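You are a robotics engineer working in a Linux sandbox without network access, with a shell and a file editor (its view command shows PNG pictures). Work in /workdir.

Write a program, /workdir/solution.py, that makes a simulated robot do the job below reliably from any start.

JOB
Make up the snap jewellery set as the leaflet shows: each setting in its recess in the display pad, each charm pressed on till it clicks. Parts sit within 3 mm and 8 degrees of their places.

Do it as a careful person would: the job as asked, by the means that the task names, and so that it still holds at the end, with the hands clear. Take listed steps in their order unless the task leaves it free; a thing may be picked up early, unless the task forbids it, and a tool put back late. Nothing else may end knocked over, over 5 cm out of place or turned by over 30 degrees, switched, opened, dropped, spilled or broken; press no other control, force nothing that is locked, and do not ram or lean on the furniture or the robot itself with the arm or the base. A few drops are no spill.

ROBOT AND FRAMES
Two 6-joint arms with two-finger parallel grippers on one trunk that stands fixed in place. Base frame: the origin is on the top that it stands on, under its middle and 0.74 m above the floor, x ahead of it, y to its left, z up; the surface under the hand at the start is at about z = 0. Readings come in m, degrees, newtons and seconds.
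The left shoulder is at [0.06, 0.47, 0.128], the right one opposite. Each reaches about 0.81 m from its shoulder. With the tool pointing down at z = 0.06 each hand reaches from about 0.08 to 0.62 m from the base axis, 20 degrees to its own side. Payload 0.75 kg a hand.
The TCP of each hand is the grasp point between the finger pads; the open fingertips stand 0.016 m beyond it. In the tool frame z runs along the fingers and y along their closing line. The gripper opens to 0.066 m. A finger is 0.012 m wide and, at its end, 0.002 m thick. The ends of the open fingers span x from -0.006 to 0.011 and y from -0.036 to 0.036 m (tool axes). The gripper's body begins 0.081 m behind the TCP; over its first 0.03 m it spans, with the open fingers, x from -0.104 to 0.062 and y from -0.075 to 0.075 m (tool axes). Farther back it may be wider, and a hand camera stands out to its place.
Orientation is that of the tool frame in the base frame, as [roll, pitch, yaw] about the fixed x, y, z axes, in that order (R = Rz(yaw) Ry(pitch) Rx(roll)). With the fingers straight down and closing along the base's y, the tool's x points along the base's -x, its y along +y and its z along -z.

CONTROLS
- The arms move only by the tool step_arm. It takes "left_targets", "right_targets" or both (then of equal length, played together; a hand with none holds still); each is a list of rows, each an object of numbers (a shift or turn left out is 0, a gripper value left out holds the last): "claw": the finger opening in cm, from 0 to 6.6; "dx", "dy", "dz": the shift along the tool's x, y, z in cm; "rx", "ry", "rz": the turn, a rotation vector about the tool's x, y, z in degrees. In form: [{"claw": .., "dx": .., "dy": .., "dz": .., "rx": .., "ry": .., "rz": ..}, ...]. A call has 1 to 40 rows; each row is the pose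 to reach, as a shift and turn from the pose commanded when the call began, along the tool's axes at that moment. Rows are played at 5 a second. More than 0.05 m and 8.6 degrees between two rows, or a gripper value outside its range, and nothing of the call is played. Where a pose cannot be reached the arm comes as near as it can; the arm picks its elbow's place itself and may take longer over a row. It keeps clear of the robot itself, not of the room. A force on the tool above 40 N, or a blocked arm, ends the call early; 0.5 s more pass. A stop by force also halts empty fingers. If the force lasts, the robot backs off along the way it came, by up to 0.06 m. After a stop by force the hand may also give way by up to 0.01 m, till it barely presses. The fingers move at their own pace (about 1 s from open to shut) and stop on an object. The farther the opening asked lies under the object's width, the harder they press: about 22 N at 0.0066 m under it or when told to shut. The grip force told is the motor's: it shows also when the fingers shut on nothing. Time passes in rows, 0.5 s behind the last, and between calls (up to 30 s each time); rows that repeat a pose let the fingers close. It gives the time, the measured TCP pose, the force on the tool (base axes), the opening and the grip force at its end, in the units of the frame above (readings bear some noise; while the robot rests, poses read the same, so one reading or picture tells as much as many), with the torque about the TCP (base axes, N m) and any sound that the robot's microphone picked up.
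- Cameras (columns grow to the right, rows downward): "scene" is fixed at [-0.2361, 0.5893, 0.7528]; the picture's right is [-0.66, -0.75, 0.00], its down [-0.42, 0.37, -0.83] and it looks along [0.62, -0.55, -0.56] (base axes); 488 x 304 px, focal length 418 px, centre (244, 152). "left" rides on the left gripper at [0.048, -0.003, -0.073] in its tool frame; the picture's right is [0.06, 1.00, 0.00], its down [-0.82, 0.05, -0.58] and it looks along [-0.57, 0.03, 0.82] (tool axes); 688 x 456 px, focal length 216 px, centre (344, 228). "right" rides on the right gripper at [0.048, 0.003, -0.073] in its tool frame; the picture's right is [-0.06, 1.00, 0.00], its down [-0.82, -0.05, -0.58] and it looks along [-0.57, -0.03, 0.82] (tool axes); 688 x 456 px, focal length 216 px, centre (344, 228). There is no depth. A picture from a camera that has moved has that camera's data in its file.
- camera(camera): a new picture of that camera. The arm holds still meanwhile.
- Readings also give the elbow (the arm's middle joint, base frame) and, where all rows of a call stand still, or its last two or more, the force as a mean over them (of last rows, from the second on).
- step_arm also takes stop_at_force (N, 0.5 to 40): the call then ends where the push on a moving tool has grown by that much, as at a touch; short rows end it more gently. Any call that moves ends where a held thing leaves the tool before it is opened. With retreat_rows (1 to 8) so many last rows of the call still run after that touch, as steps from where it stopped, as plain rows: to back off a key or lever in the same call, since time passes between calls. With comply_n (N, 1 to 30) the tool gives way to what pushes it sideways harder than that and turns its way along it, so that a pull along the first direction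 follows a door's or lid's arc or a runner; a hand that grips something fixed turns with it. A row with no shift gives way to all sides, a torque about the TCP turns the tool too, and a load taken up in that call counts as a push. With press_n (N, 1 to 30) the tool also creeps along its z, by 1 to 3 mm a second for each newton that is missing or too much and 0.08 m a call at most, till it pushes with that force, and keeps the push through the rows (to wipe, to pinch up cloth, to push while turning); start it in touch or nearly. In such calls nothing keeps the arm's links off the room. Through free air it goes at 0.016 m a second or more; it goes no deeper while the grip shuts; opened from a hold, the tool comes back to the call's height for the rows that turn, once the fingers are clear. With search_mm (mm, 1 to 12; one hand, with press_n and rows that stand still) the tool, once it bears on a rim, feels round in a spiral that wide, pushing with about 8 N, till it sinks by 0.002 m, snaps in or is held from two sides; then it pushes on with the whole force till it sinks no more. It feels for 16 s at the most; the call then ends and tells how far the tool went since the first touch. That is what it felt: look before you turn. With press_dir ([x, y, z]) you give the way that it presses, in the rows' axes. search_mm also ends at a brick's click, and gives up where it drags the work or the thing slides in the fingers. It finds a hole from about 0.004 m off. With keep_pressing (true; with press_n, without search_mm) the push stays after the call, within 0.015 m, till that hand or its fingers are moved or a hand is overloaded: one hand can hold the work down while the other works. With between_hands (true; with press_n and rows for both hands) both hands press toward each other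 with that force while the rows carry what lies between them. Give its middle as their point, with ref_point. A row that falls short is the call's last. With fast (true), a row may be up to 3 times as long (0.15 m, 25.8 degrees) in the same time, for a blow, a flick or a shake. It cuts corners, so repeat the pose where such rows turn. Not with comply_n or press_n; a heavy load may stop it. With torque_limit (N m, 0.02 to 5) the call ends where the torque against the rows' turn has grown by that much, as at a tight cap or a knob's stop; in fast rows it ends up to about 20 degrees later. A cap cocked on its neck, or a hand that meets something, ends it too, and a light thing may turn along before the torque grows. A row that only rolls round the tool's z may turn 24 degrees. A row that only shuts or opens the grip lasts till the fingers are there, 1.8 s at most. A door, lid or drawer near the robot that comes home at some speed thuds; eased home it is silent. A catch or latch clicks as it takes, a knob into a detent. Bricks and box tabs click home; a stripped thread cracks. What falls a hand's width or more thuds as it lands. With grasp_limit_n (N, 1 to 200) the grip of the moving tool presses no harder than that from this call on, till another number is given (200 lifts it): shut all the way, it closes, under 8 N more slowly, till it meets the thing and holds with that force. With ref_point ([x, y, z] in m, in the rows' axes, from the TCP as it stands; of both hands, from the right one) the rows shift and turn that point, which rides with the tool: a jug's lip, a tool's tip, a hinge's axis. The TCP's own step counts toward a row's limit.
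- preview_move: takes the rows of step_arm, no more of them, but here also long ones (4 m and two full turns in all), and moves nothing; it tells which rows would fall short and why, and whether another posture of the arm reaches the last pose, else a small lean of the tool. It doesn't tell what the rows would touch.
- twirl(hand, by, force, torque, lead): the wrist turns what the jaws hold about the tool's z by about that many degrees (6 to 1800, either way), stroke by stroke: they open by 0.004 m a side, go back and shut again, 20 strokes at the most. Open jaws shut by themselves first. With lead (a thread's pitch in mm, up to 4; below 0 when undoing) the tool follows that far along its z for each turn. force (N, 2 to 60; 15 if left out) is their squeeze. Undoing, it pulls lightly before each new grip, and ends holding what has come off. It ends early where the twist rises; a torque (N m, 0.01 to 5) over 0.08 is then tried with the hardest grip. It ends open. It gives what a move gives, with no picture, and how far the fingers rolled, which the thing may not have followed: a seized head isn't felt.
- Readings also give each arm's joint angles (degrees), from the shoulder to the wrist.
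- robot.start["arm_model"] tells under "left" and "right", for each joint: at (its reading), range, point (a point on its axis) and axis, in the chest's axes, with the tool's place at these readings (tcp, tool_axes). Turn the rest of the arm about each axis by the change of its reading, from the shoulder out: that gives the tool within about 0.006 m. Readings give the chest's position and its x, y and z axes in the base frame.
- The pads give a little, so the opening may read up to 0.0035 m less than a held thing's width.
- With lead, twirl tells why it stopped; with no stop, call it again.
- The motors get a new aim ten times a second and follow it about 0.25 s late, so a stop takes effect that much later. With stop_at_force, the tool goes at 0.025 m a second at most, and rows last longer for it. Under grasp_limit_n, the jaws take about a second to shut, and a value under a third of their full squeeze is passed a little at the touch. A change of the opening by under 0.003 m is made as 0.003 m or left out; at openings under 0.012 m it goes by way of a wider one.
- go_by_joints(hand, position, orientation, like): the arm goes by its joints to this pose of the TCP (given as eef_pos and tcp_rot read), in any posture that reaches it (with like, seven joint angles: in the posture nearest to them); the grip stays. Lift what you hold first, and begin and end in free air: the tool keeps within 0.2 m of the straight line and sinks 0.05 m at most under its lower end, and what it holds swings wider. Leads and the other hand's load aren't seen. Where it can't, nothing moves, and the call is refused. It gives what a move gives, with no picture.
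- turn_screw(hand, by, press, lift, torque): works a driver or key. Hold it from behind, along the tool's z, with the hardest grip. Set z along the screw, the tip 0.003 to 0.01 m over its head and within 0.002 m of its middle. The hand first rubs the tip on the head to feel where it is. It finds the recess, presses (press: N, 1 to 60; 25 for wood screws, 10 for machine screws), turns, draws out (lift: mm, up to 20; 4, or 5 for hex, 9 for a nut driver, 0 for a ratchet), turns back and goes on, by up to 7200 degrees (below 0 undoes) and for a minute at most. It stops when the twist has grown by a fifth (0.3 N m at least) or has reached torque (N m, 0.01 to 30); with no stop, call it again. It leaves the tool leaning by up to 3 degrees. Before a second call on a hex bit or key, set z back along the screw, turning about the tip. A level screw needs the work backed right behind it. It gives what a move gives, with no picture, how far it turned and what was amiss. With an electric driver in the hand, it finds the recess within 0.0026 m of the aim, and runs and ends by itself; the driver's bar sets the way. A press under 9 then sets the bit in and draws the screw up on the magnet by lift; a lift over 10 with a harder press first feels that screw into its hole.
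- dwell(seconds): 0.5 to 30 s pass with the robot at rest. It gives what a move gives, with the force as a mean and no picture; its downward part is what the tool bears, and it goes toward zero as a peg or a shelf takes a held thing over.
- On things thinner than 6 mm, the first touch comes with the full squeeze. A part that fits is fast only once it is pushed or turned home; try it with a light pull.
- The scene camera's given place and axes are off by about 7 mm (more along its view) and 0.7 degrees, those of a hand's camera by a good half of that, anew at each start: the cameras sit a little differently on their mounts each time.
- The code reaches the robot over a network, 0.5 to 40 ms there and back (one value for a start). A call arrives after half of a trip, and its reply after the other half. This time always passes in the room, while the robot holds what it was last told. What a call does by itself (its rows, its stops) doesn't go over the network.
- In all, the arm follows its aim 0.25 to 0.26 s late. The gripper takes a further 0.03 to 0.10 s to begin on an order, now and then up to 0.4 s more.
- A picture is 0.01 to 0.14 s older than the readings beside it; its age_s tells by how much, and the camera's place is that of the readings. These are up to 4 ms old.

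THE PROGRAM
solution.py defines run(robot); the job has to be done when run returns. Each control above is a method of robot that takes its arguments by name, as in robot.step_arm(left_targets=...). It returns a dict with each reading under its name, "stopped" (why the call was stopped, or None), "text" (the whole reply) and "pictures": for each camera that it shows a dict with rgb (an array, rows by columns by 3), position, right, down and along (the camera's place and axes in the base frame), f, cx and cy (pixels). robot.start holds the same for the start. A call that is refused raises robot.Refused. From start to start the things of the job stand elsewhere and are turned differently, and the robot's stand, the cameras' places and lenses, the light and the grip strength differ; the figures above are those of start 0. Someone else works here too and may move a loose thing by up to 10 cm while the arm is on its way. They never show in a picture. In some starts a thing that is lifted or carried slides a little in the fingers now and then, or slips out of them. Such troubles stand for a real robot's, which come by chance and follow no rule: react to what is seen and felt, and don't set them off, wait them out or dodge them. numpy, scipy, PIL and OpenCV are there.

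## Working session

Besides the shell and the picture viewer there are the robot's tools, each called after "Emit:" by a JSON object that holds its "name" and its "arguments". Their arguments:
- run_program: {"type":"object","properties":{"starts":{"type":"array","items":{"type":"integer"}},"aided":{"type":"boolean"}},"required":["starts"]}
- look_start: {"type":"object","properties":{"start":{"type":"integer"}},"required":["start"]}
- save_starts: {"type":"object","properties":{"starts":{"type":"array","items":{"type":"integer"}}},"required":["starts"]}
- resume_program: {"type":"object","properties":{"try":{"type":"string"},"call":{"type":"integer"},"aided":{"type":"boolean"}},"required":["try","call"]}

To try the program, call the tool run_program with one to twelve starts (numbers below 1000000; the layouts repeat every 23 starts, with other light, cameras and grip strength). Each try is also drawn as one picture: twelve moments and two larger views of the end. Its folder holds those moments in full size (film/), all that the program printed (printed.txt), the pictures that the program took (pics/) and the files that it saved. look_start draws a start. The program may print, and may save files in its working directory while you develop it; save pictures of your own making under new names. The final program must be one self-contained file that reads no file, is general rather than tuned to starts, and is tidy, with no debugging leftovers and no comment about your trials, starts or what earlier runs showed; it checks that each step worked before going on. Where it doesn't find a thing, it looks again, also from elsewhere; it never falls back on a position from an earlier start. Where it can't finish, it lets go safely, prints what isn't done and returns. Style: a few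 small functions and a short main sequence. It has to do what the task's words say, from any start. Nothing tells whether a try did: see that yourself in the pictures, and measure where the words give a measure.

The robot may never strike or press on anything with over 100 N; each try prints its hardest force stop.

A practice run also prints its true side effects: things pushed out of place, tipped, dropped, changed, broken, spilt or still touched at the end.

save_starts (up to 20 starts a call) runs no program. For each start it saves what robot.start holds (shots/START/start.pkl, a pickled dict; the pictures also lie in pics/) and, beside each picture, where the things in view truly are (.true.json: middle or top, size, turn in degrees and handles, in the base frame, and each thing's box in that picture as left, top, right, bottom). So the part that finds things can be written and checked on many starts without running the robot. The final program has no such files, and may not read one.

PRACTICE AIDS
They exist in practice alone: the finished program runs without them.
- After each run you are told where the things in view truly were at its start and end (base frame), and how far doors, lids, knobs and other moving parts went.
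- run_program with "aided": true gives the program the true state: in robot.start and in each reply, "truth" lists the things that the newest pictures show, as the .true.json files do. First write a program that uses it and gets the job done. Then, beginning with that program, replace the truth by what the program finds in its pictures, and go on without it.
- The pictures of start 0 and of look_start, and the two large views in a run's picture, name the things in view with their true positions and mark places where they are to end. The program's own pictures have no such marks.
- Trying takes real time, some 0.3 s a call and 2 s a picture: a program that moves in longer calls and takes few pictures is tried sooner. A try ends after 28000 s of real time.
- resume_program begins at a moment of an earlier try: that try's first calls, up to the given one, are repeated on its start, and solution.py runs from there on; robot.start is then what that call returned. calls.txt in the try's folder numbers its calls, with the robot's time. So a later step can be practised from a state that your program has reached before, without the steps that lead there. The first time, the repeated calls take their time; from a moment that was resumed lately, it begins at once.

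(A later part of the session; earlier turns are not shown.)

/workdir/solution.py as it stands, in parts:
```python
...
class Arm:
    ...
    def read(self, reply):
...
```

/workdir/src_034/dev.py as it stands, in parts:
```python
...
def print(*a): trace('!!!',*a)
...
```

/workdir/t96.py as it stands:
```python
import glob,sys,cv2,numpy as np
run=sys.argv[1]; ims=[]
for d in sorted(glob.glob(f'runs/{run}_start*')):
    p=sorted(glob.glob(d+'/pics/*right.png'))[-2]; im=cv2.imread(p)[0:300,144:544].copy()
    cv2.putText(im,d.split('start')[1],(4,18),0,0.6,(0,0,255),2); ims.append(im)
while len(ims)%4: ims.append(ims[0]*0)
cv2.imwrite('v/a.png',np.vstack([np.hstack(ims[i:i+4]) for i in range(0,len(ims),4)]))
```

View /workdir/v/a.png

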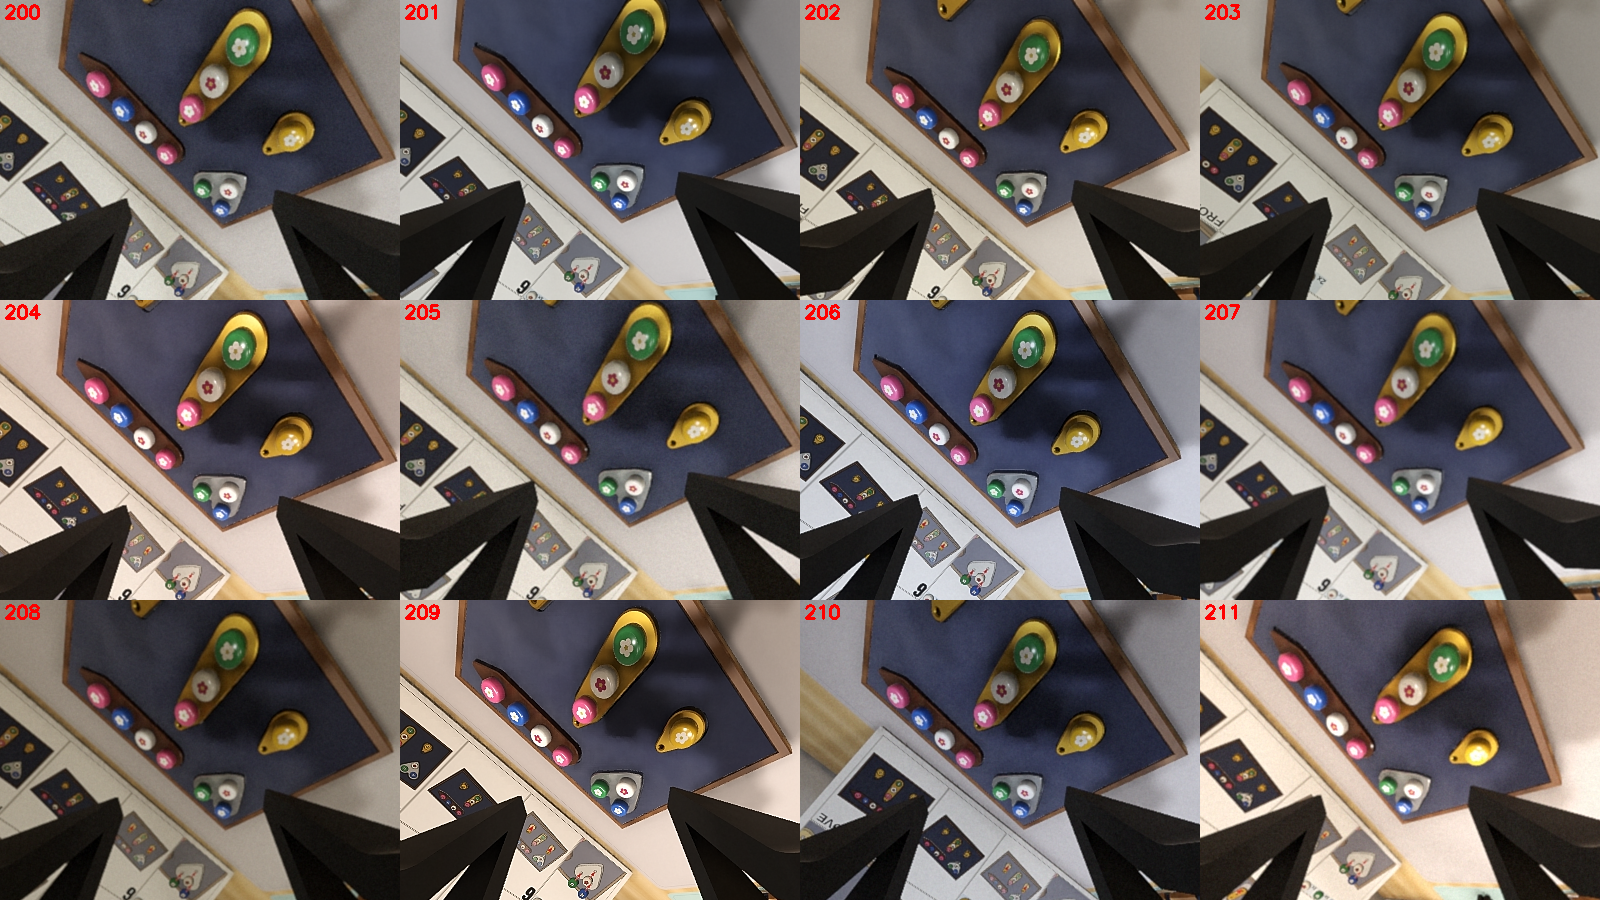

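Emit:
{"name": "run_program", "arguments": {"starts": [212,213,214,215,216,217,218,219,220,221,222]}}

```text
start 212: the program ran to its end; ended at 712 s after 459 calls; force stops 0; side effects: none; picture: runs/036_start212/film.png
truly, at the start (base frame, m): hair slide middle [0.491, 0.028, 0.006], turned -102.0 degrees; long pendant middle [0.382, -0.006, 0.006], turned 175.0 degrees; heart brooch middle [0.233, -0.114, 0.006], turned -121.0 degrees; drop earring middle [0.188, -0.019, 0.006], turned 70.0 degrees; drop earring middle [0.32, 0.011, 0.006], turned 113.0 degrees; pink snap charm middle [0.347, -0.539, 0.006], turned 153.0 degrees; white snap charm middle [0.186, -0.346, 0.006], turned -85.0 degrees; blue snap charm middle [0.272, -0.545, 0.006], turned -153.0 degrees; pink snap charm middle [0.28, -0.381, 0.006], turned -170.0 degrees; green snap charm middle [0.377, -0.382, 0.006], turned -82.0 degrees; white snap charm middle [0.219, -0.281, 0.006], turned -130.0 degrees; pink snap charm middle [0.353, -0.42, 0.006], turned 127.0 degrees; blue snap charm middle [0.539, -0.445, 0.006], turned 165.0 degrees; green snap charm middle [0.387, -0.468, 0.006], turned 59.0 degrees; white snap charm middle [0.488, -0.163, 0.006], turned -2.0 degrees; yellow snap charm middle [0.197, -0.215, 0.006], turned 138.0 degrees
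truly, at the end (base frame, m): hair slide middle [0.428, -0.225, 0.021], turned -89.0 degrees; long pendant middle [0.353, -0.19, 0.021], turned -90.0 degrees; heart brooch middle [0.412, -0.118, 0.021], turned -92.0 degrees; drop earring middle [0.335, -0.252, 0.021], turned -91.0 degrees; drop earring middle [0.336, -0.127, 0.021], turned -90.0 degrees; pink snap charm middle [0.375, -0.19, 0.029], turned -147.0 degrees; white snap charm middle [0.4, -0.117, 0.029], turned -131.0 degrees; blue snap charm middle [0.426, -0.103, 0.029], turned -94.0 degrees; pink snap charm middle [0.427, -0.18, 0.029], turned -155.0 degrees; green snap charm middle [0.323, -0.189, 0.029], turned -83.0 degrees; white snap charm middle [0.349, -0.19, 0.029], turned -174.0 degrees; pink snap charm middle [0.428, -0.258, 0.029], turned -159.0 degrees; blue snap charm middle [0.428, -0.232, 0.029], turned -105.0 degrees; green snap charm middle [0.425, -0.132, 0.029], turned 118.0 degrees; white snap charm middle [0.428, -0.206, 0.029], turned 89.0 degrees; yellow snap charm middle [0.329, -0.252, 0.029], turned 107.0 degrees
All done.

start 213: the program ran to its end; ended at 990 s after 630 calls; force stops 0; side effects: none; picture: runs/036_start213/film.png
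truly, at the start (base frame, m): hair slide middle [0.472, 0.029, 0.006], turned -66.0 degrees; long pendant middle [0.26, 0.021, 0.006], turned -2.0 degrees; heart brooch middle [0.355, 0.025, 0.006], turned 26.0 degrees; drop earring middle [0.186, -0.227, 0.006], turned 56.0 degrees; drop earring middle [0.215, -0.31, 0.006], turned -70.0 degrees; pink snap charm middle [0.249, -0.139, 0.006], turned -17.0 degrees; white snap charm middle [0.398, -0.346, 0.006], turned 153.0 degrees; blue snap charm middle [0.455, -0.569, 0.006], turned 36.0 degrees; pink snap charm middle [0.42, -0.407, 0.006], turned -30.0 degrees; white snap charm middle [0.59, -0.479, 0.006], turned -42.0 degrees; blue snap charm middle [0.499, -0.165, 0.006], turned 166.0 degrees; white snap charm middle [0.317, -0.4, 0.006], turned -180.0 degrees; yellow snap charm middle [0.373, -0.448, 0.006], turned 52.0 degrees; moulding base plate middle [0.375, 0.374, 0.033], turned -90.0 degrees; hexagon master middle [0.252, 0.386, 0.006], turned -70.0 degrees; mould box leaflet middle [0.639, 0.374, 0.133], turned -90.0 degrees
truly, at the end (base frame, m): hair slide middle [0.426, -0.226, 0.021], turned -90.0 degrees; long pendant middle [0.352, -0.19, 0.021], turned -89.0 degrees; heart brooch middle [0.411, -0.118, 0.021], turned -90.0 degrees; drop earring middle [0.335, -0.128, 0.021], turned -90.0 degrees; drop earring middle [0.335, -0.251, 0.021], turned -89.0 degrees; pink snap charm middle [0.426, -0.181, 0.029], turned -47.0 degrees; white snap charm middle [0.426, -0.207, 0.029], turned -147.0 degrees; pink snap charm middle [0.373, -0.189, 0.029], turned 16.0 degrees; green snap charm middle [0.424, -0.133, 0.029], turned -95.0 degrees; pink snap charm middle [0.427, -0.259, 0.029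], turned 131.0 degrees; blue snap charm middle [0.427, -0.233, 0.029], turned -163.0 degrees; green snap charm middle [0.321, -0.19, 0.029], turned 72.0 degrees; white snap charm middle [0.347, -0.19, 0.029], turned -179.0 degrees; yellow snap charm middle [0.328, -0.128, 0.029], turned 171.0 degrees; yellow snap charm middle [0.329, -0.251, 0.029], turned 83.0 degrees; moulding base plate middle [0.375, 0.374, 0.033], turned -90.0 degrees
pendant into its recess: stopped in row 7 (right hand): the held thing left the tool; the commanded pose is now the measured one
pendant into its recess: the fingers did not close on it
pendant into its recess: it does not show seated
All done.

start 214: the program ran to its end; ended at 826 s after 510 calls; force stops 0; side effects: none; picture: runs/036_start214/film.png
truly, at the start (base frame, m): hair slide middle [0.604, 0.088, 0.006], turned 31.0 degrees; long pendant middle [0.437, -0.015, 0.006], turned -64.0 degrees; heart brooch middle [0.324, 0.012, 0.006], turned 105.0 degrees; drop earring middle [0.175, 0.08, 0.006], turned -112.0 degrees; drop earring middle [0.129, -0.031, 0.006], turned 55.0 degrees; pink snap charm middle [0.495, -0.218, 0.006], turned 111.0 degrees; white snap charm middle [0.597, -0.475, 0.006], turned 151.0 degrees; blue snap charm middle [0.361, -0.376, 0.006], turned -123.0 degrees; pink snap charm middle [0.228, -0.465, 0.006], turned -115.0 degrees; green snap charm middle [0.175, -0.161, 0.006], turned -105.0 degrees; white snap charm middle [0.296, -0.347, 0.006], turned -74.0 degrees; pink snap charm middle [0.336, -0.468, 0.006], turned -157.0 degrees; blue snap charm middle [0.315, -0.387, 0.006], turned -76.0 degrees; green snap charm middle [0.246, -0.309, 0.006], turned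 -45.0 degrees; white snap charm middle [0.423, -0.478, 0.006], turned 58.0 degrees; yellow snap charm middle [0.467, -0.351, 0.006], turned 43.0 degrees
truly, at the end (base frame, m): hair slide middle [0.427, -0.226, 0.021], turned -90.0 degrees; long pendant middle [0.351, -0.19, 0.021], turned -89.0 degrees; heart brooch middle [0.411, -0.119, 0.021], turned -91.0 degrees; drop earring middle [0.336, -0.252, 0.021], turned -91.0 degrees; drop earring middle [0.335, -0.128, 0.021], turned -90.0 degrees; pink snap charm middle [0.427, -0.181, 0.029], turned 140.0 degrees; white snap charm middle [0.399, -0.118, 0.029], turned -148.0 degrees; blue snap charm middle [0.427, -0.233, 0.029], turned -48.0 degrees; pink snap charm middle [0.373, -0.19, 0.029], turned -69.0 degrees; green snap charm middle [0.424, -0.133, 0.029], turned -105.0 degrees; white snap charm middle [0.427, -0.207, 0.029], turned -59.0 degrees; pink snap charm middle [0.427, -0.259, 0.029], turned -67.0 degrees; blue snap charm middle [0.425, -0.104, 0.029], turned -47.0 degrees; green snap charm middle [0.321, -0.19, 0.029], turned -75.0 degrees; white snap charm middle [0.347, -0.19, 0.029], turned 74.0 degrees; yellow snap charm middle [0.329, -0.252, 0.029], turned 57.0 degrees
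All done.

start 215: the program ran to its end; ended at 795 s after 502 calls; force stops 0; side effects: none; picture: runs/036_start215/film.png
truly, at the start (base frame, m): hair slide middle [0.434, 0.065, 0.006], turned 175.0 degrees; long pendant middle [0.331, -0.004, 0.006], turned -89.0 degrees; heart brooch middle [0.26, -0.072, 0.006], turned -22.0 degrees; drop earring middle [0.079, -0.043, 0.006], turned 38.0 degrees; drop earring middle [0.104, -0.211, 0.006], turned -148.0 degrees; white snap charm middle [0.396, -0.212, 0.006], turned 55.0 degrees; blue snap charm middle [0.313, -0.483, 0.006], turned -154.0 degrees; green snap charm middle [0.292, -0.387, 0.006], turned 163.0 degrees; white snap charm middle [0.353, -0.38, 0.006], turned 93.0 degrees; pink snap charm middle [0.207, -0.481, 0.006], turned 15.0 degrees; blue snap charm middle [0.337, -0.533, 0.006], turned 119.0 degrees; green snap charm middle [0.533, -0.541, 0.006], turned -165.0 degrees; white snap charm middle [0.395, -0.549, 0.006], turned 50.0 degrees; yellow snap charm middle [0.383, -0.42, 0.006], turned 164.0 degrees; yellow snap charm middle [0.328, -0.098, 0.006], turned -3.0 degrees; mould box leaflet middle [0.539, 0.324, 0.133], turned -90.0 degrees
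truly, at the end (base frame, m): hair slide middle [0.326, -0.276, 0.021], turned -90.0 degrees; long pendant middle [0.252, -0.24, 0.021], turned -89.0 degrees; heart brooch middle [0.311, -0.167, 0.021], turned -90.0 degrees; drop earring middle [0.235, -0.302, 0.021], turned -90.0 degrees; drop earring middle [0.235, -0.179, 0.021], turned -90.0 degrees; pink snap charm middle [0.326, -0.231, 0.029], turned 64.0 degrees; white snap charm middle [0.326, -0.257, 0.029], turned -20.0 degrees; blue snap charm middle [0.326, -0.283, 0.029], turned -63.0 degrees; white snap charm middle [0.248, -0.24, 0.029], turned 18.0 degrees; pink snap charm middle [0.327, -0.309, 0.029], turned 103.0 degrees; green snap charm middle [0.324, -0.182, 0.029], turned -45.0 degrees; white snap charm middle [0.3, -0.167, 0.029], turned 61.0 degrees; yellow snap charm middle [0.229, -0.179, 0.029], turned -35.0 degrees; mould box leaflet middle [0.539, 0.324, 0.133], turned -90.0 degrees; moulding base plate middle [0.275, 0.324, 0.033], turned -90.0 degrees; jewellery set leaflet middle [0.54, -0.227, 0.133], turned -89.0 degrees
green charm on the pendant: it is no longer there
All done.

start 216: the program ran to its end; ended at 857 s after 537 calls; force stops 0; side effects: none; picture: runs/036_start216/film.png
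truly, at the start (base frame, m): hair slide middle [0.46, 0.034, 0.006], turned -134.0 degrees; long pendant middle [0.296, -0.002, 0.006], turned -33.0 degrees; heart brooch middle [0.201, -0.248, 0.006], turned -153.0 degrees; drop earring middle [0.127, 0.047, 0.006], turned -156.0 degrees; drop earring middle [0.496, -0.182, 0.006], turned -10.0 degrees; pink snap charm middle [0.359, -0.45, 0.006], turned -109.0 degrees; white snap charm middle [0.223, -0.166, 0.006], turned 94.0 degrees; blue snap charm middle [0.42, -0.466, 0.006], turned -40.0 degrees; green snap charm middle [0.268, -0.381, 0.006], turned -26.0 degrees; white snap charm middle [0.404, -0.512, 0.006], turned 143.0 degrees; pink snap charm middle [0.375, -0.334, 0.006], turned -8.0 degrees; blue snap charm middle [0.492, -0.481, 0.006], turned -170.0 degrees; green snap charm middle [0.267, -0.579, 0.006], turned 54.0 degrees; white snap charm middle [0.294, -0.52, 0.006], turned -117.0 degrees; yellow snap charm middle [0.187, -0.341, 0.006], turned 116.0 degrees; yellow snap charm middle [0.393, -0.38, 0.006], turned 41.0 degrees
truly, at the end (base frame, m): hair slide middle [0.427, -0.226, 0.021], turned -90.0 degrees; long pendant middle [0.353, -0.189, 0.021], turned -90.0 degrees; heart brooch middle [0.412, -0.119, 0.021], turned -90.0 degrees; drop earring middle [0.335, -0.252, 0.021], turned -93.0 degrees; drop earring middle [0.335, -0.127, 0.021], turned -92.0 degrees; pink snap charm middle [0.427, -0.259, 0.029], turned -34.0 degrees; white snap charm middle [0.427, -0.207, 0.029], turned 124.0 degrees; blue snap charm middle [0.427, -0.233, 0.029], turned 35.0 degrees; pink snap charm middle [0.375, -0.19, 0.029], turned 93.0 degrees; green snap charm middle [0.425, -0.133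, 0.029], turned 19.0 degrees; white snap charm middle [0.349, -0.189, 0.029], turned 158.0 degrees; pink snap charm middle [0.427, -0.181, 0.029], turned 11.0 degrees; blue snap charm middle [0.425, -0.104, 0.029], turned -124.0 degrees; green snap charm middle [0.323, -0.189, 0.029], turned -7.0 degrees; white snap charm middle [0.4, -0.119, 0.029], turned 79.0 degrees; yellow snap charm middle [0.329, -0.252, 0.029], turned 116.0 degrees
earring into its recess: it does not show seated
pink charm on the slide: the fingers did not close on it
All done.

start 217: the program ran to its end; ended at 773 s after 491 calls; force stops 0; side effects: none; picture: runs/036_start217/film.png
truly, at the start (base frame, m): hair slide middle [0.498, 0.059, 0.006], turned -94.0 degrees; long pendant middle [0.363, -0.001, 0.006], turned -170.0 degrees; heart brooch middle [0.295, -0.025, 0.006], turned -91.0 degrees; drop earring middle [0.233, -0.173, 0.006], turned 9.0 degrees; drop earring middle [0.169, -0.177, 0.006], turned 144.0 degrees; pink snap charm middle [0.363, -0.349, 0.006], turned -178.0 degrees; white snap charm middle [0.488, -0.152, 0.006], turned 117.0 degrees; blue snap charm middle [0.269, -0.36, 0.006], turned -112.0 degrees; pink snap charm middle [0.334, -0.464, 0.006], turned -161.0 degrees; green snap charm middle [0.475, -0.492, 0.006], turned -148.0 degrees; white snap charm middle [0.225, -0.519, 0.006], turned 101.0 degrees; pink snap charm middle [0.116, -0.266, 0.006], turned 132.0 degrees; blue snap charm middle [0.23, -0.246, 0.006], turned 109.0 degrees; green snap charm middle [0.342, -0.559, 0.006], turned -28.0 degrees; white snap charm middle [0.504, -0.374, 0.006], turned -85.0 degrees; yellow snap charm middle [0.227, -0.392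, 0.006], turned 15.0 degrees
truly, at the end (base frame, m): hair slide middle [0.426, -0.225, 0.021], turned -91.0 degrees; long pendant middle [0.353, -0.189, 0.021], turned -91.0 degrees; heart brooch middle [0.411, -0.117, 0.021], turned -90.0 degrees; drop earring middle [0.335, -0.128, 0.021], turned -94.0 degrees; drop earring middle [0.335, -0.251, 0.021], turned -90.0 degrees; pink snap charm middle [0.427, -0.18, 0.029], turned -164.0 degrees; white snap charm middle [0.427, -0.206, 0.029], turned -153.0 degrees; blue snap charm middle [0.425, -0.102, 0.029], turned -99.0 degrees; pink snap charm middle [0.374, -0.189, 0.029], turned -117.0 degrees; green snap charm middle [0.322, -0.189, 0.029], turned -148.0 degrees; white snap charm middle [0.4, -0.117, 0.029], turned -58.0 degrees; pink snap charm middle [0.426, -0.258, 0.029], turned 146.0 degrees; blue snap charm middle [0.426, -0.232, 0.029], turned 154.0 degrees; green snap charm middle [0.425, -0.131, 0.029], turned 15.0 degrees; white snap charm middle [0.348, -0.189, 0.029], turned -116.0 degrees; yellow snap charm middle [0.329, -0.127, 0.029], turned 29.0 degrees
All done.

start 218: the program ran to its end; ended at 689 s after 443 calls; force stops 0; side effects: none; picture: runs/036_start218/film.png
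truly, at the start (base frame, m): hair slide middle [0.444, -0.089, 0.006], turned -86.0 degrees; long pendant middle [0.333, 0.01, 0.006], turned -80.0 degrees; heart brooch middle [0.314, -0.072, 0.006], turned -80.0 degrees; drop earring middle [0.081, -0.021, 0.006], turned 92.0 degrees; drop earring middle [0.131, -0.131, 0.006], turned 20.0 degrees; pink snap charm middle [0.167, -0.308, 0.006], turned 26.0 degrees; white snap charm middle [0.426, -0.437, 0.006], turned 93.0 degrees; blue snap charm middle [0.157, -0.25, 0.006], turned -13.0 degrees; pink snap charm middle [0.284, -0.614, 0.006], turned 3.0 degrees; green snap charm middle [0.132, -0.195, 0.006], turned 87.0 degrees; white snap charm middle [0.456, -0.278, 0.006], turned -165.0 degrees; pink snap charm middle [0.285, -0.448, 0.006], turned -107.0 degrees; blue snap charm middle [0.209, -0.267, 0.006], turned 161.0 degrees; green snap charm middle [0.207, -0.164, 0.006], turned -147.0 degrees; white snap charm middle [0.579, -0.509, 0.006], turned 19.0 degrees; yellow snap charm middle [0.124, -0.357, 0.006], turned -37.0 degrees
truly, at the end (base frame, m): hair slide middle [0.377, -0.275, 0.021], turned -90.0 degrees; long pendant middle [0.301, -0.24, 0.021], turned -90.0 degrees; heart brooch middle [0.361, -0.168, 0.021], turned -90.0 degrees; drop earring middle [0.285, -0.302, 0.021], turned -91.0 degrees; drop earring middle [0.286, -0.178, 0.021], turned -90.0 degrees; pink snap charm middle [0.377, -0.23, 0.029], turned 11.0 degrees; white snap charm middle [0.297, -0.24, 0.029], turned 92.0 degrees; blue snap charm middle [0.374, -0.153, 0.029], turned -28.0 degrees; pink snap charm middle [0.323, -0.24, 0.029], turned -11.0 degrees; green snap charm middle [0.374, -0.182, 0.029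], turned 87.0 degrees; white snap charm middle [0.377, -0.256, 0.029], turned -134.0 degrees; pink snap charm middle [0.377, -0.308, 0.029], turned -17.0 degrees; blue snap charm middle [0.377, -0.282, 0.029], turned -124.0 degrees; green snap charm middle [0.271, -0.24, 0.029], turned -162.0 degrees; white snap charm middle [0.349, -0.168, 0.029], turned -26.0 degrees; yellow snap charm middle [0.278, -0.302, 0.029], turned -36.0 degrees
All done.

start 219: the program ran to its end; ended at 1028 s after 645 calls; force stops 0; side effects: none; picture: runs/036_start219/film.png
truly, at the start (base frame, m): hair slide middle [0.465, 0.014, 0.006], turned -82.0 degrees; long pendant middle [0.367, 0.064, 0.006], turned -100.0 degrees; heart brooch middle [0.364, -0.022, 0.006], turned -103.0 degrees; drop earring middle [0.243, 0.065, 0.006], turned 63.0 degrees; drop earring middle [0.254, -0.026, 0.006], turned -22.0 degrees; pink snap charm middle [0.227, -0.115, 0.006], turned -38.0 degrees; white snap charm middle [0.073, -0.337, 0.006], turned -18.0 degrees; blue snap charm middle [0.263, -0.355, 0.006], turned -146.0 degrees; pink snap charm middle [0.151, -0.307, 0.006], turned 113.0 degrees; green snap charm middle [0.192, -0.389, 0.006], turned -22.0 degrees; white snap charm middle [0.199, -0.178, 0.006], turned -176.0 degrees; pink snap charm middle [0.234, -0.299, 0.006], turned -137.0 degrees; blue snap charm middle [0.494, -0.086, 0.006], turned 147.0 degrees; green snap charm middle [0.305, -0.332, 0.006], turned 166.0 degrees; white snap charm middle [0.499, -0.474, 0.006], turned -179.0 degrees; yellow snap charm middle [0.49, -0.238, 0.006], turned -113.0 degrees
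truly, at the end (base frame, m): hair slide middle [0.427, -0.226, 0.021], turned -90.0 degrees; long pendant middle [0.352, -0.19, 0.021], turned -90.0 degrees; heart brooch middle [0.411, -0.118, 0.021], turned -89.0 degrees; drop earring middle [0.335, -0.252, 0.021], turned -87.0 degrees; drop earring middle [0.335, -0.128, 0.021], turned -94.0 degrees; pink snap charm middle [0.427, -0.181, 0.029], turned -68.0 degrees; white snap charm middle [0.4, -0.118, 0.029], turned 73.0 degrees; blue snap charm middle [0.424, -0.104, 0.029], turned -130.0 degrees; pink snap charm middle [0.373, -0.19, 0.029], turned 99.0 degrees; green snap charm middle [0.425, -0.133, 0.029], turned 25.0 degrees; white snap charm middle [0.427, -0.207, 0.029], turned -161.0 degrees; pink snap charm middle [0.427, -0.259, 0.029], turned -107.0 degrees; blue snap charm middle [0.427, -0.233, 0.029], turned -153.0 degrees; green snap charm middle [0.321, -0.19, 0.029], turned 76.0 degrees; white snap charm middle [0.347, -0.19, 0.029], turned -178.0 degrees; yellow snap charm middle [0.329, -0.127, 0.029], turned -92.0 degrees
slide into its recess: it is no longer there
earring into its recess: it does not show seated
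All done.

start 220: the program ran to its end; ended at 793 s after 500 calls; force stops 0; side effects: none; picture: runs/036_start220/film.png
truly, at the start (base frame, m): hair slide middle [0.498, 0.037, 0.006], turned -104.0 degrees; long pendant middle [0.384, 0.062, 0.006], turned -93.0 degrees; heart brooch middle [0.352, -0.012, 0.006], turned 176.0 degrees; drop earring middle [0.191, -0.196, 0.006], turned -164.0 degrees; drop earring middle [0.233, -0.133, 0.006], turned 35.0 degrees; pink snap charm middle [0.337, -0.331, 0.006], turned 95.0 degrees; white snap charm middle [0.158, -0.14, 0.006], turned 113.0 degrees; blue snap charm middle [0.16, -0.381, 0.006], turned 96.0 degrees; pink snap charm middle [0.363, -0.446, 0.006], turned 41.0 degrees; green snap charm middle [0.5, -0.289, 0.006], turned -23.0 degrees; white snap charm middle [0.412, -0.451, 0.006], turned -108.0 degrees; pink snap charm middle [0.391, -0.387, 0.006], turned -172.0 degrees; blue snap charm middle [0.474, -0.382, 0.006], turned -117.0 degrees; green snap charm middle [0.112, -0.172, 0.006], turned 65.0 degrees; white snap charm middle [0.239, -0.313, 0.006], turned -70.0 degrees; yellow snap charm middle [0.129, -0.214, 0.006], turned -142.0 degrees
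truly, at the end (base frame, m): hair slide middle [0.427, -0.227, 0.021], turned -90.0 degrees; long pendant middle [0.352, -0.191, 0.021], turned -90.0 degrees; heart brooch middle [0.411, -0.118, 0.021], turned -92.0 degrees; drop earring middle [0.336, -0.252, 0.021], turned -92.0 degrees; drop earring middle [0.335, -0.128, 0.021], turned -86.0 degrees; pink snap charm middle [0.427, -0.182, 0.029], turned 35.0 degrees; white snap charm middle [0.348, -0.191, 0.029], turned 53.0 degrees; blue snap charm middle [0.425, -0.104, 0.029], turned 40.0 degrees; pink snap charm middle [0.374, -0.191, 0.029], turned 87.0 degrees; green snap charm middle [0.322, -0.191, 0.029], turned -53.0 degrees; white snap charm middle [0.4, -0.118, 0.029], turned 72.0 degrees; pink snap charm middle [0.427, -0.26, 0.029], turned -112.0 degrees; blue snap charm middle [0.427, -0.234, 0.029], turned -57.0 degrees; green snap charm middle [0.424, -0.133, 0.029], turned 63.0 degrees; white snap charm middle [0.427, -0.208, 0.029], turned -25.0 degrees; yellow snap charm middle [0.329, -0.129, 0.029], turned -169.0 degrees
All done.

start 221: the program ran to its end; ended at 1023 s after 642 calls; force stops 0; side effects: none; picture: runs/036_start221/film.png
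truly, at the start (base frame, m): hair slide middle [0.493, 0.003, 0.006], turned -96.0 degrees; long pendant middle [0.402, 0.035, 0.006], turned -119.0 degrees; heart brooch middle [0.305, 0.023, 0.006], turned 176.0 degrees; drop earring middle [0.094, -0.054, 0.006], turned -16.0 degrees; drop earring middle [0.497, 0.111, 0.006], turned -49.0 degrees; pink snap charm middle [0.355, -0.35, 0.006], turned 170.0 degrees; white snap charm middle [0.462, -0.412, 0.006], turned -88.0 degrees; blue snap charm middle [0.295, -0.38, 0.006], turned 112.0 degrees; pink snap charm middle [0.299, -0.544, 0.006], turned -152.0 degrees; green snap charm middle [0.183, -0.361, 0.006], turned -110.0 degrees; white snap charm middle [0.367, -0.039, 0.006], turned 64.0 degrees; pink snap charm middle [0.213, -0.46, 0.006], turned 150.0 degrees; blue snap charm middle [0.487, -0.115, 0.006], turned -84.0 degrees; green snap charm middle [0.512, -0.299, 0.006], turned 67.0 degrees; white snap charm middle [0.406, -0.477, 0.006], turned 78.0 degrees; yellow snap charm middle [0.252, -0.289, 0.006], turned 90.0 degrees
truly, at the end (base frame, m): hair slide middle [0.427, -0.226, 0.021], turned -90.0 degrees; long pendant middle [0.352, -0.19, 0.021], turned -90.0 degrees; heart brooch middle [0.411, -0.118, 0.021], turned -90.0 degrees; drop earring middle [0.335, -0.129, 0.021], turned -91.0 degrees; drop earring middle [0.336, -0.252, 0.021], turned -86.0 degrees; pink snap charm middle [0.427, -0.181, 0.029], turned -176.0 degrees; white snap charm middle [0.348, -0.19, 0.029], turned -87.0 degrees; blue snap charm middle [0.425, -0.103, 0.029], turned 126.0 degrees; pink snap charm middle [0.374, -0.19, 0.029], turned -91.0 degrees; green snap charm middle [0.425, -0.132, 0.029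], turned -65.0 degrees; white snap charm middle [0.427, -0.207, 0.029], turned 93.0 degrees; pink snap charm middle [0.427, -0.259, 0.029], turned -133.0 degrees; blue snap charm middle [0.427, -0.233, 0.029], turned -9.0 degrees; green snap charm middle [0.322, -0.19, 0.029], turned 9.0 degrees; white snap charm middle [0.4, -0.118, 0.029], turned 78.0 degrees; yellow snap charm middle [0.329, -0.129, 0.029], turned 104.0 degrees
pendant into its recess: it does not show seated
pink charm on the slide: stopped in row 4 (right hand): the held thing left the tool; the commanded pose is now the measured one
All done.

start 222: the program ran to its end; ended at 891 s after 560 calls; force stops 0; side effects: none; picture: runs/036_start222/film.png
truly, at the start (base frame, m): hair slide middle [0.521, 0.092, 0.006], turned -44.0 degrees; long pendant middle [0.188, -0.183, 0.006], turned -34.0 degrees; heart brooch middle [0.466, -0.012, 0.006], turned 3.0 degrees; drop earring middle [0.291, -0.029, 0.006], turned -110.0 degrees; drop earring middle [0.381, 0.003, 0.006], turned -135.0 degrees; pink snap charm middle [0.583, -0.48, 0.006], turned 116.0 degrees; white snap charm middle [0.112, -0.243, 0.006], turned 15.0 degrees; blue snap charm middle [0.203, -0.279, 0.006], turned -6.0 degrees; pink snap charm middle [0.38, -0.407, 0.006], turned -116.0 degrees; green snap charm middle [0.23, -0.454, 0.006], turned -167.0 degrees; white snap charm middle [0.314, -0.347, 0.006], turned 82.0 degrees; pink snap charm middle [0.446, -0.344, 0.006], turned -173.0 degrees; blue snap charm middle [0.348, -0.459, 0.006], turned -140.0 degrees; green snap charm middle [0.256, -0.508, 0.006], turned -2.0 degrees; white snap charm middle [0.447, -0.595, 0.006], turned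 124.0 degrees; yellow snap charm middle [0.268, -0.421, 0.006], turned 151.0 degrees
truly, at the end (base frame, m): hair slide middle [0.426, -0.226, 0.021], turned -90.0 degrees; long pendant middle [0.352, -0.19, 0.021], turned -89.0 degrees; heart brooch middle [0.411, -0.118, 0.021], turned -90.0 degrees; drop earring middle [0.335, -0.128, 0.021], turned -88.0 degrees; drop earring middle [0.335, -0.252, 0.021], turned -90.0 degrees; pink snap charm middle [0.374, -0.19, 0.029], turned 148.0 degrees; white snap charm middle [0.399, -0.118, 0.029], turned -61.0 degrees; blue snap charm middle [0.426, -0.233, 0.029], turned 8.0 degrees; pink snap charm middle [0.426, -0.259, 0.029], turned -40.0 degrees; green snap charm middle [0.322, -0.19, 0.029], turned 178.0 degrees; white snap charm middle [0.426, -0.207, 0.029], turned 143.0 degrees; pink snap charm middle [0.426, -0.181, 0.029], turned -143.0 degrees; blue snap charm middle [0.424, -0.104, 0.029], turned -97.0 degrees; green snap charm middle [0.424, -0.133, 0.029], turned 74.0 degrees; white snap charm middle [0.348, -0.19, 0.029], turned 50.0 degrees; yellow snap charm middle [0.328, -0.251, 0.029], turned -180.0 degrees
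All done.
```

```bash
cd /workdir && python t96.py 036 && cp v/a.png v/end_b.png && sed -i "s/\[-2\]; im/[-1]; im/" t96.py && python t96.py 036 && cp v/a.png v/end_c.png; cmp solution.py runs/036_start222/solution.py && cmp solution.py runs/035_start200/solution.py && echo same; cat runs/03[56]_start*/printed.txt | sed 's/.*recess: //;s/.*charm on the [a-z]*: //;s/stopped in row [0-9]* (right hand): //' | sort | uniq -c; grep -niE "start [0-9]|trial|debug|earlier run|todo|open\(|pickle|truth" solution.py; python - <<'EOF'
import ast,re
s=open('/workdir/solution.py').read(); t=ast.parse(s)
names=[n.name for n in ast.walk(t) if isinstance(n,(ast.FunctionDef,ast.ClassDef))]+[x.id for n in t.body if isinstance(n,ast.Assign) for tg in n.targets for x in ast.walk(tg) if isinstance(x,ast.Name)]
print('unused',[n for n in names if len(re.findall(r'\b'+n+r'\b',s))<2])
EOF
```

```text
same
     23 All done.
      8 it does not show seated
      2 it is no longer there
      1 something is in the way of the fingers
      4 the fingers did not close on it
      3 the held thing left the tool; the commanded pose is now the measured one
unused ['run']
```

View /workdir/v/end_b.png

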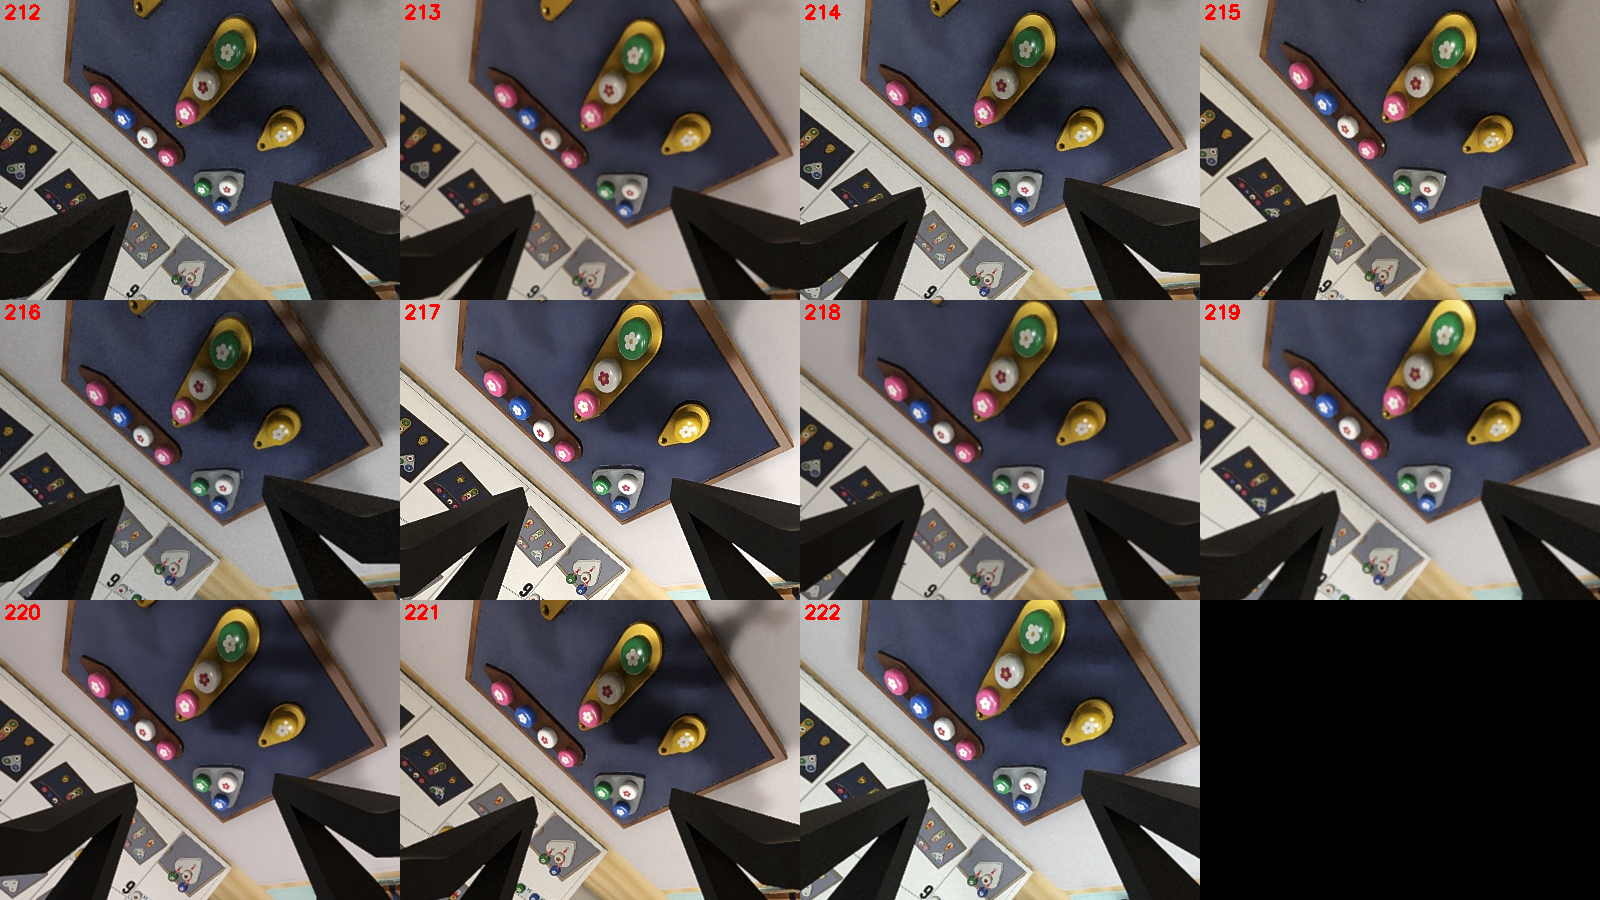

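View /workdir/v/end_c.png

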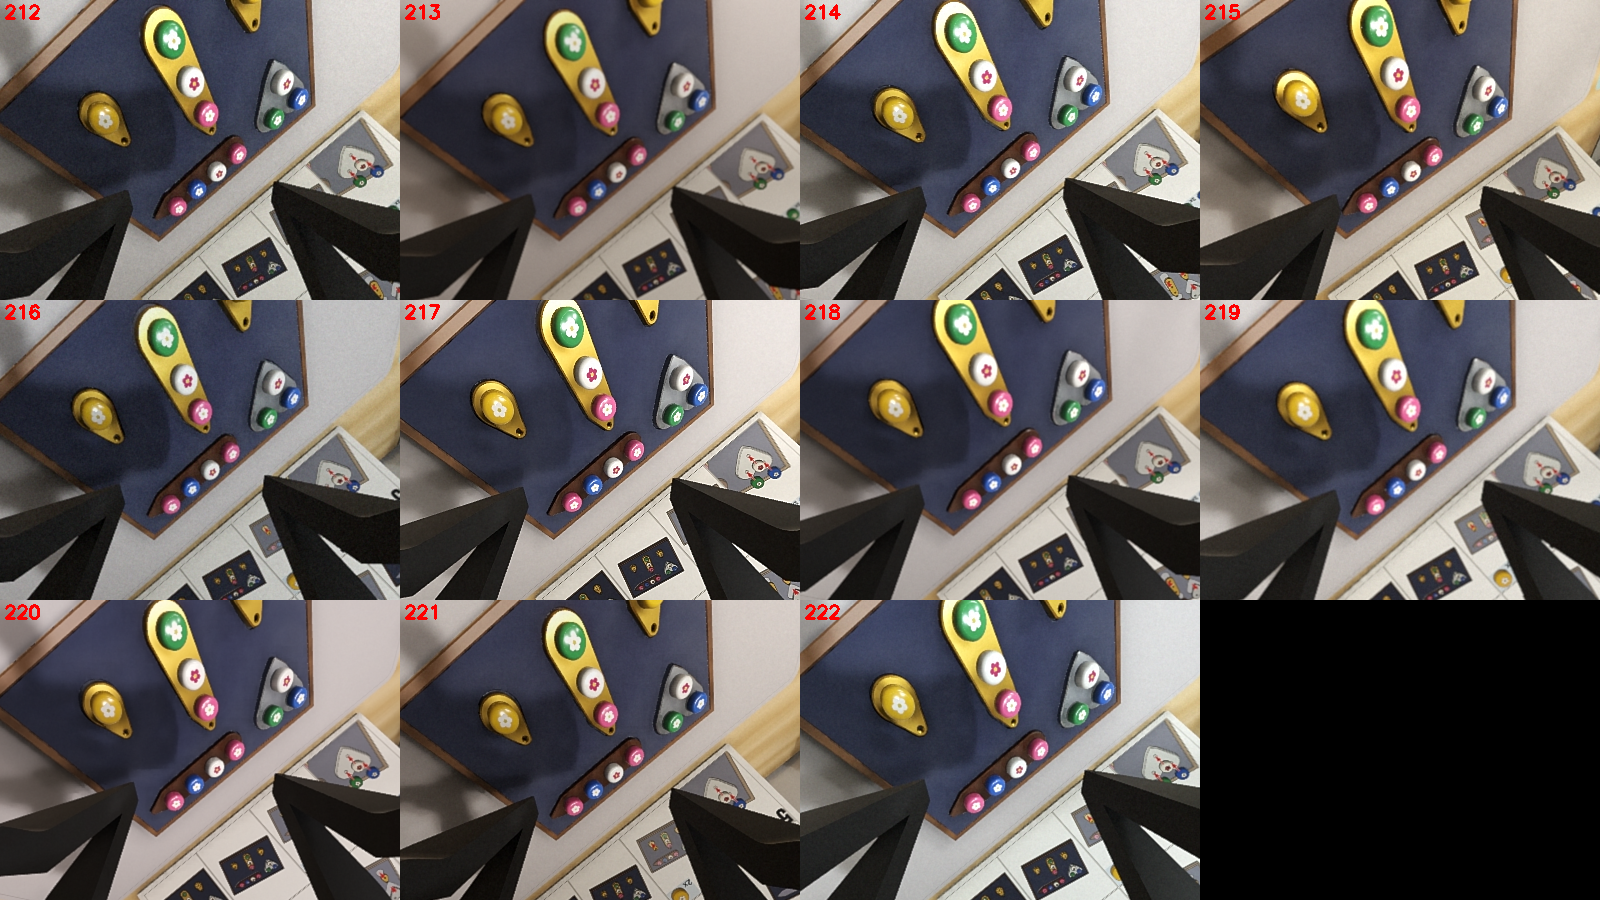

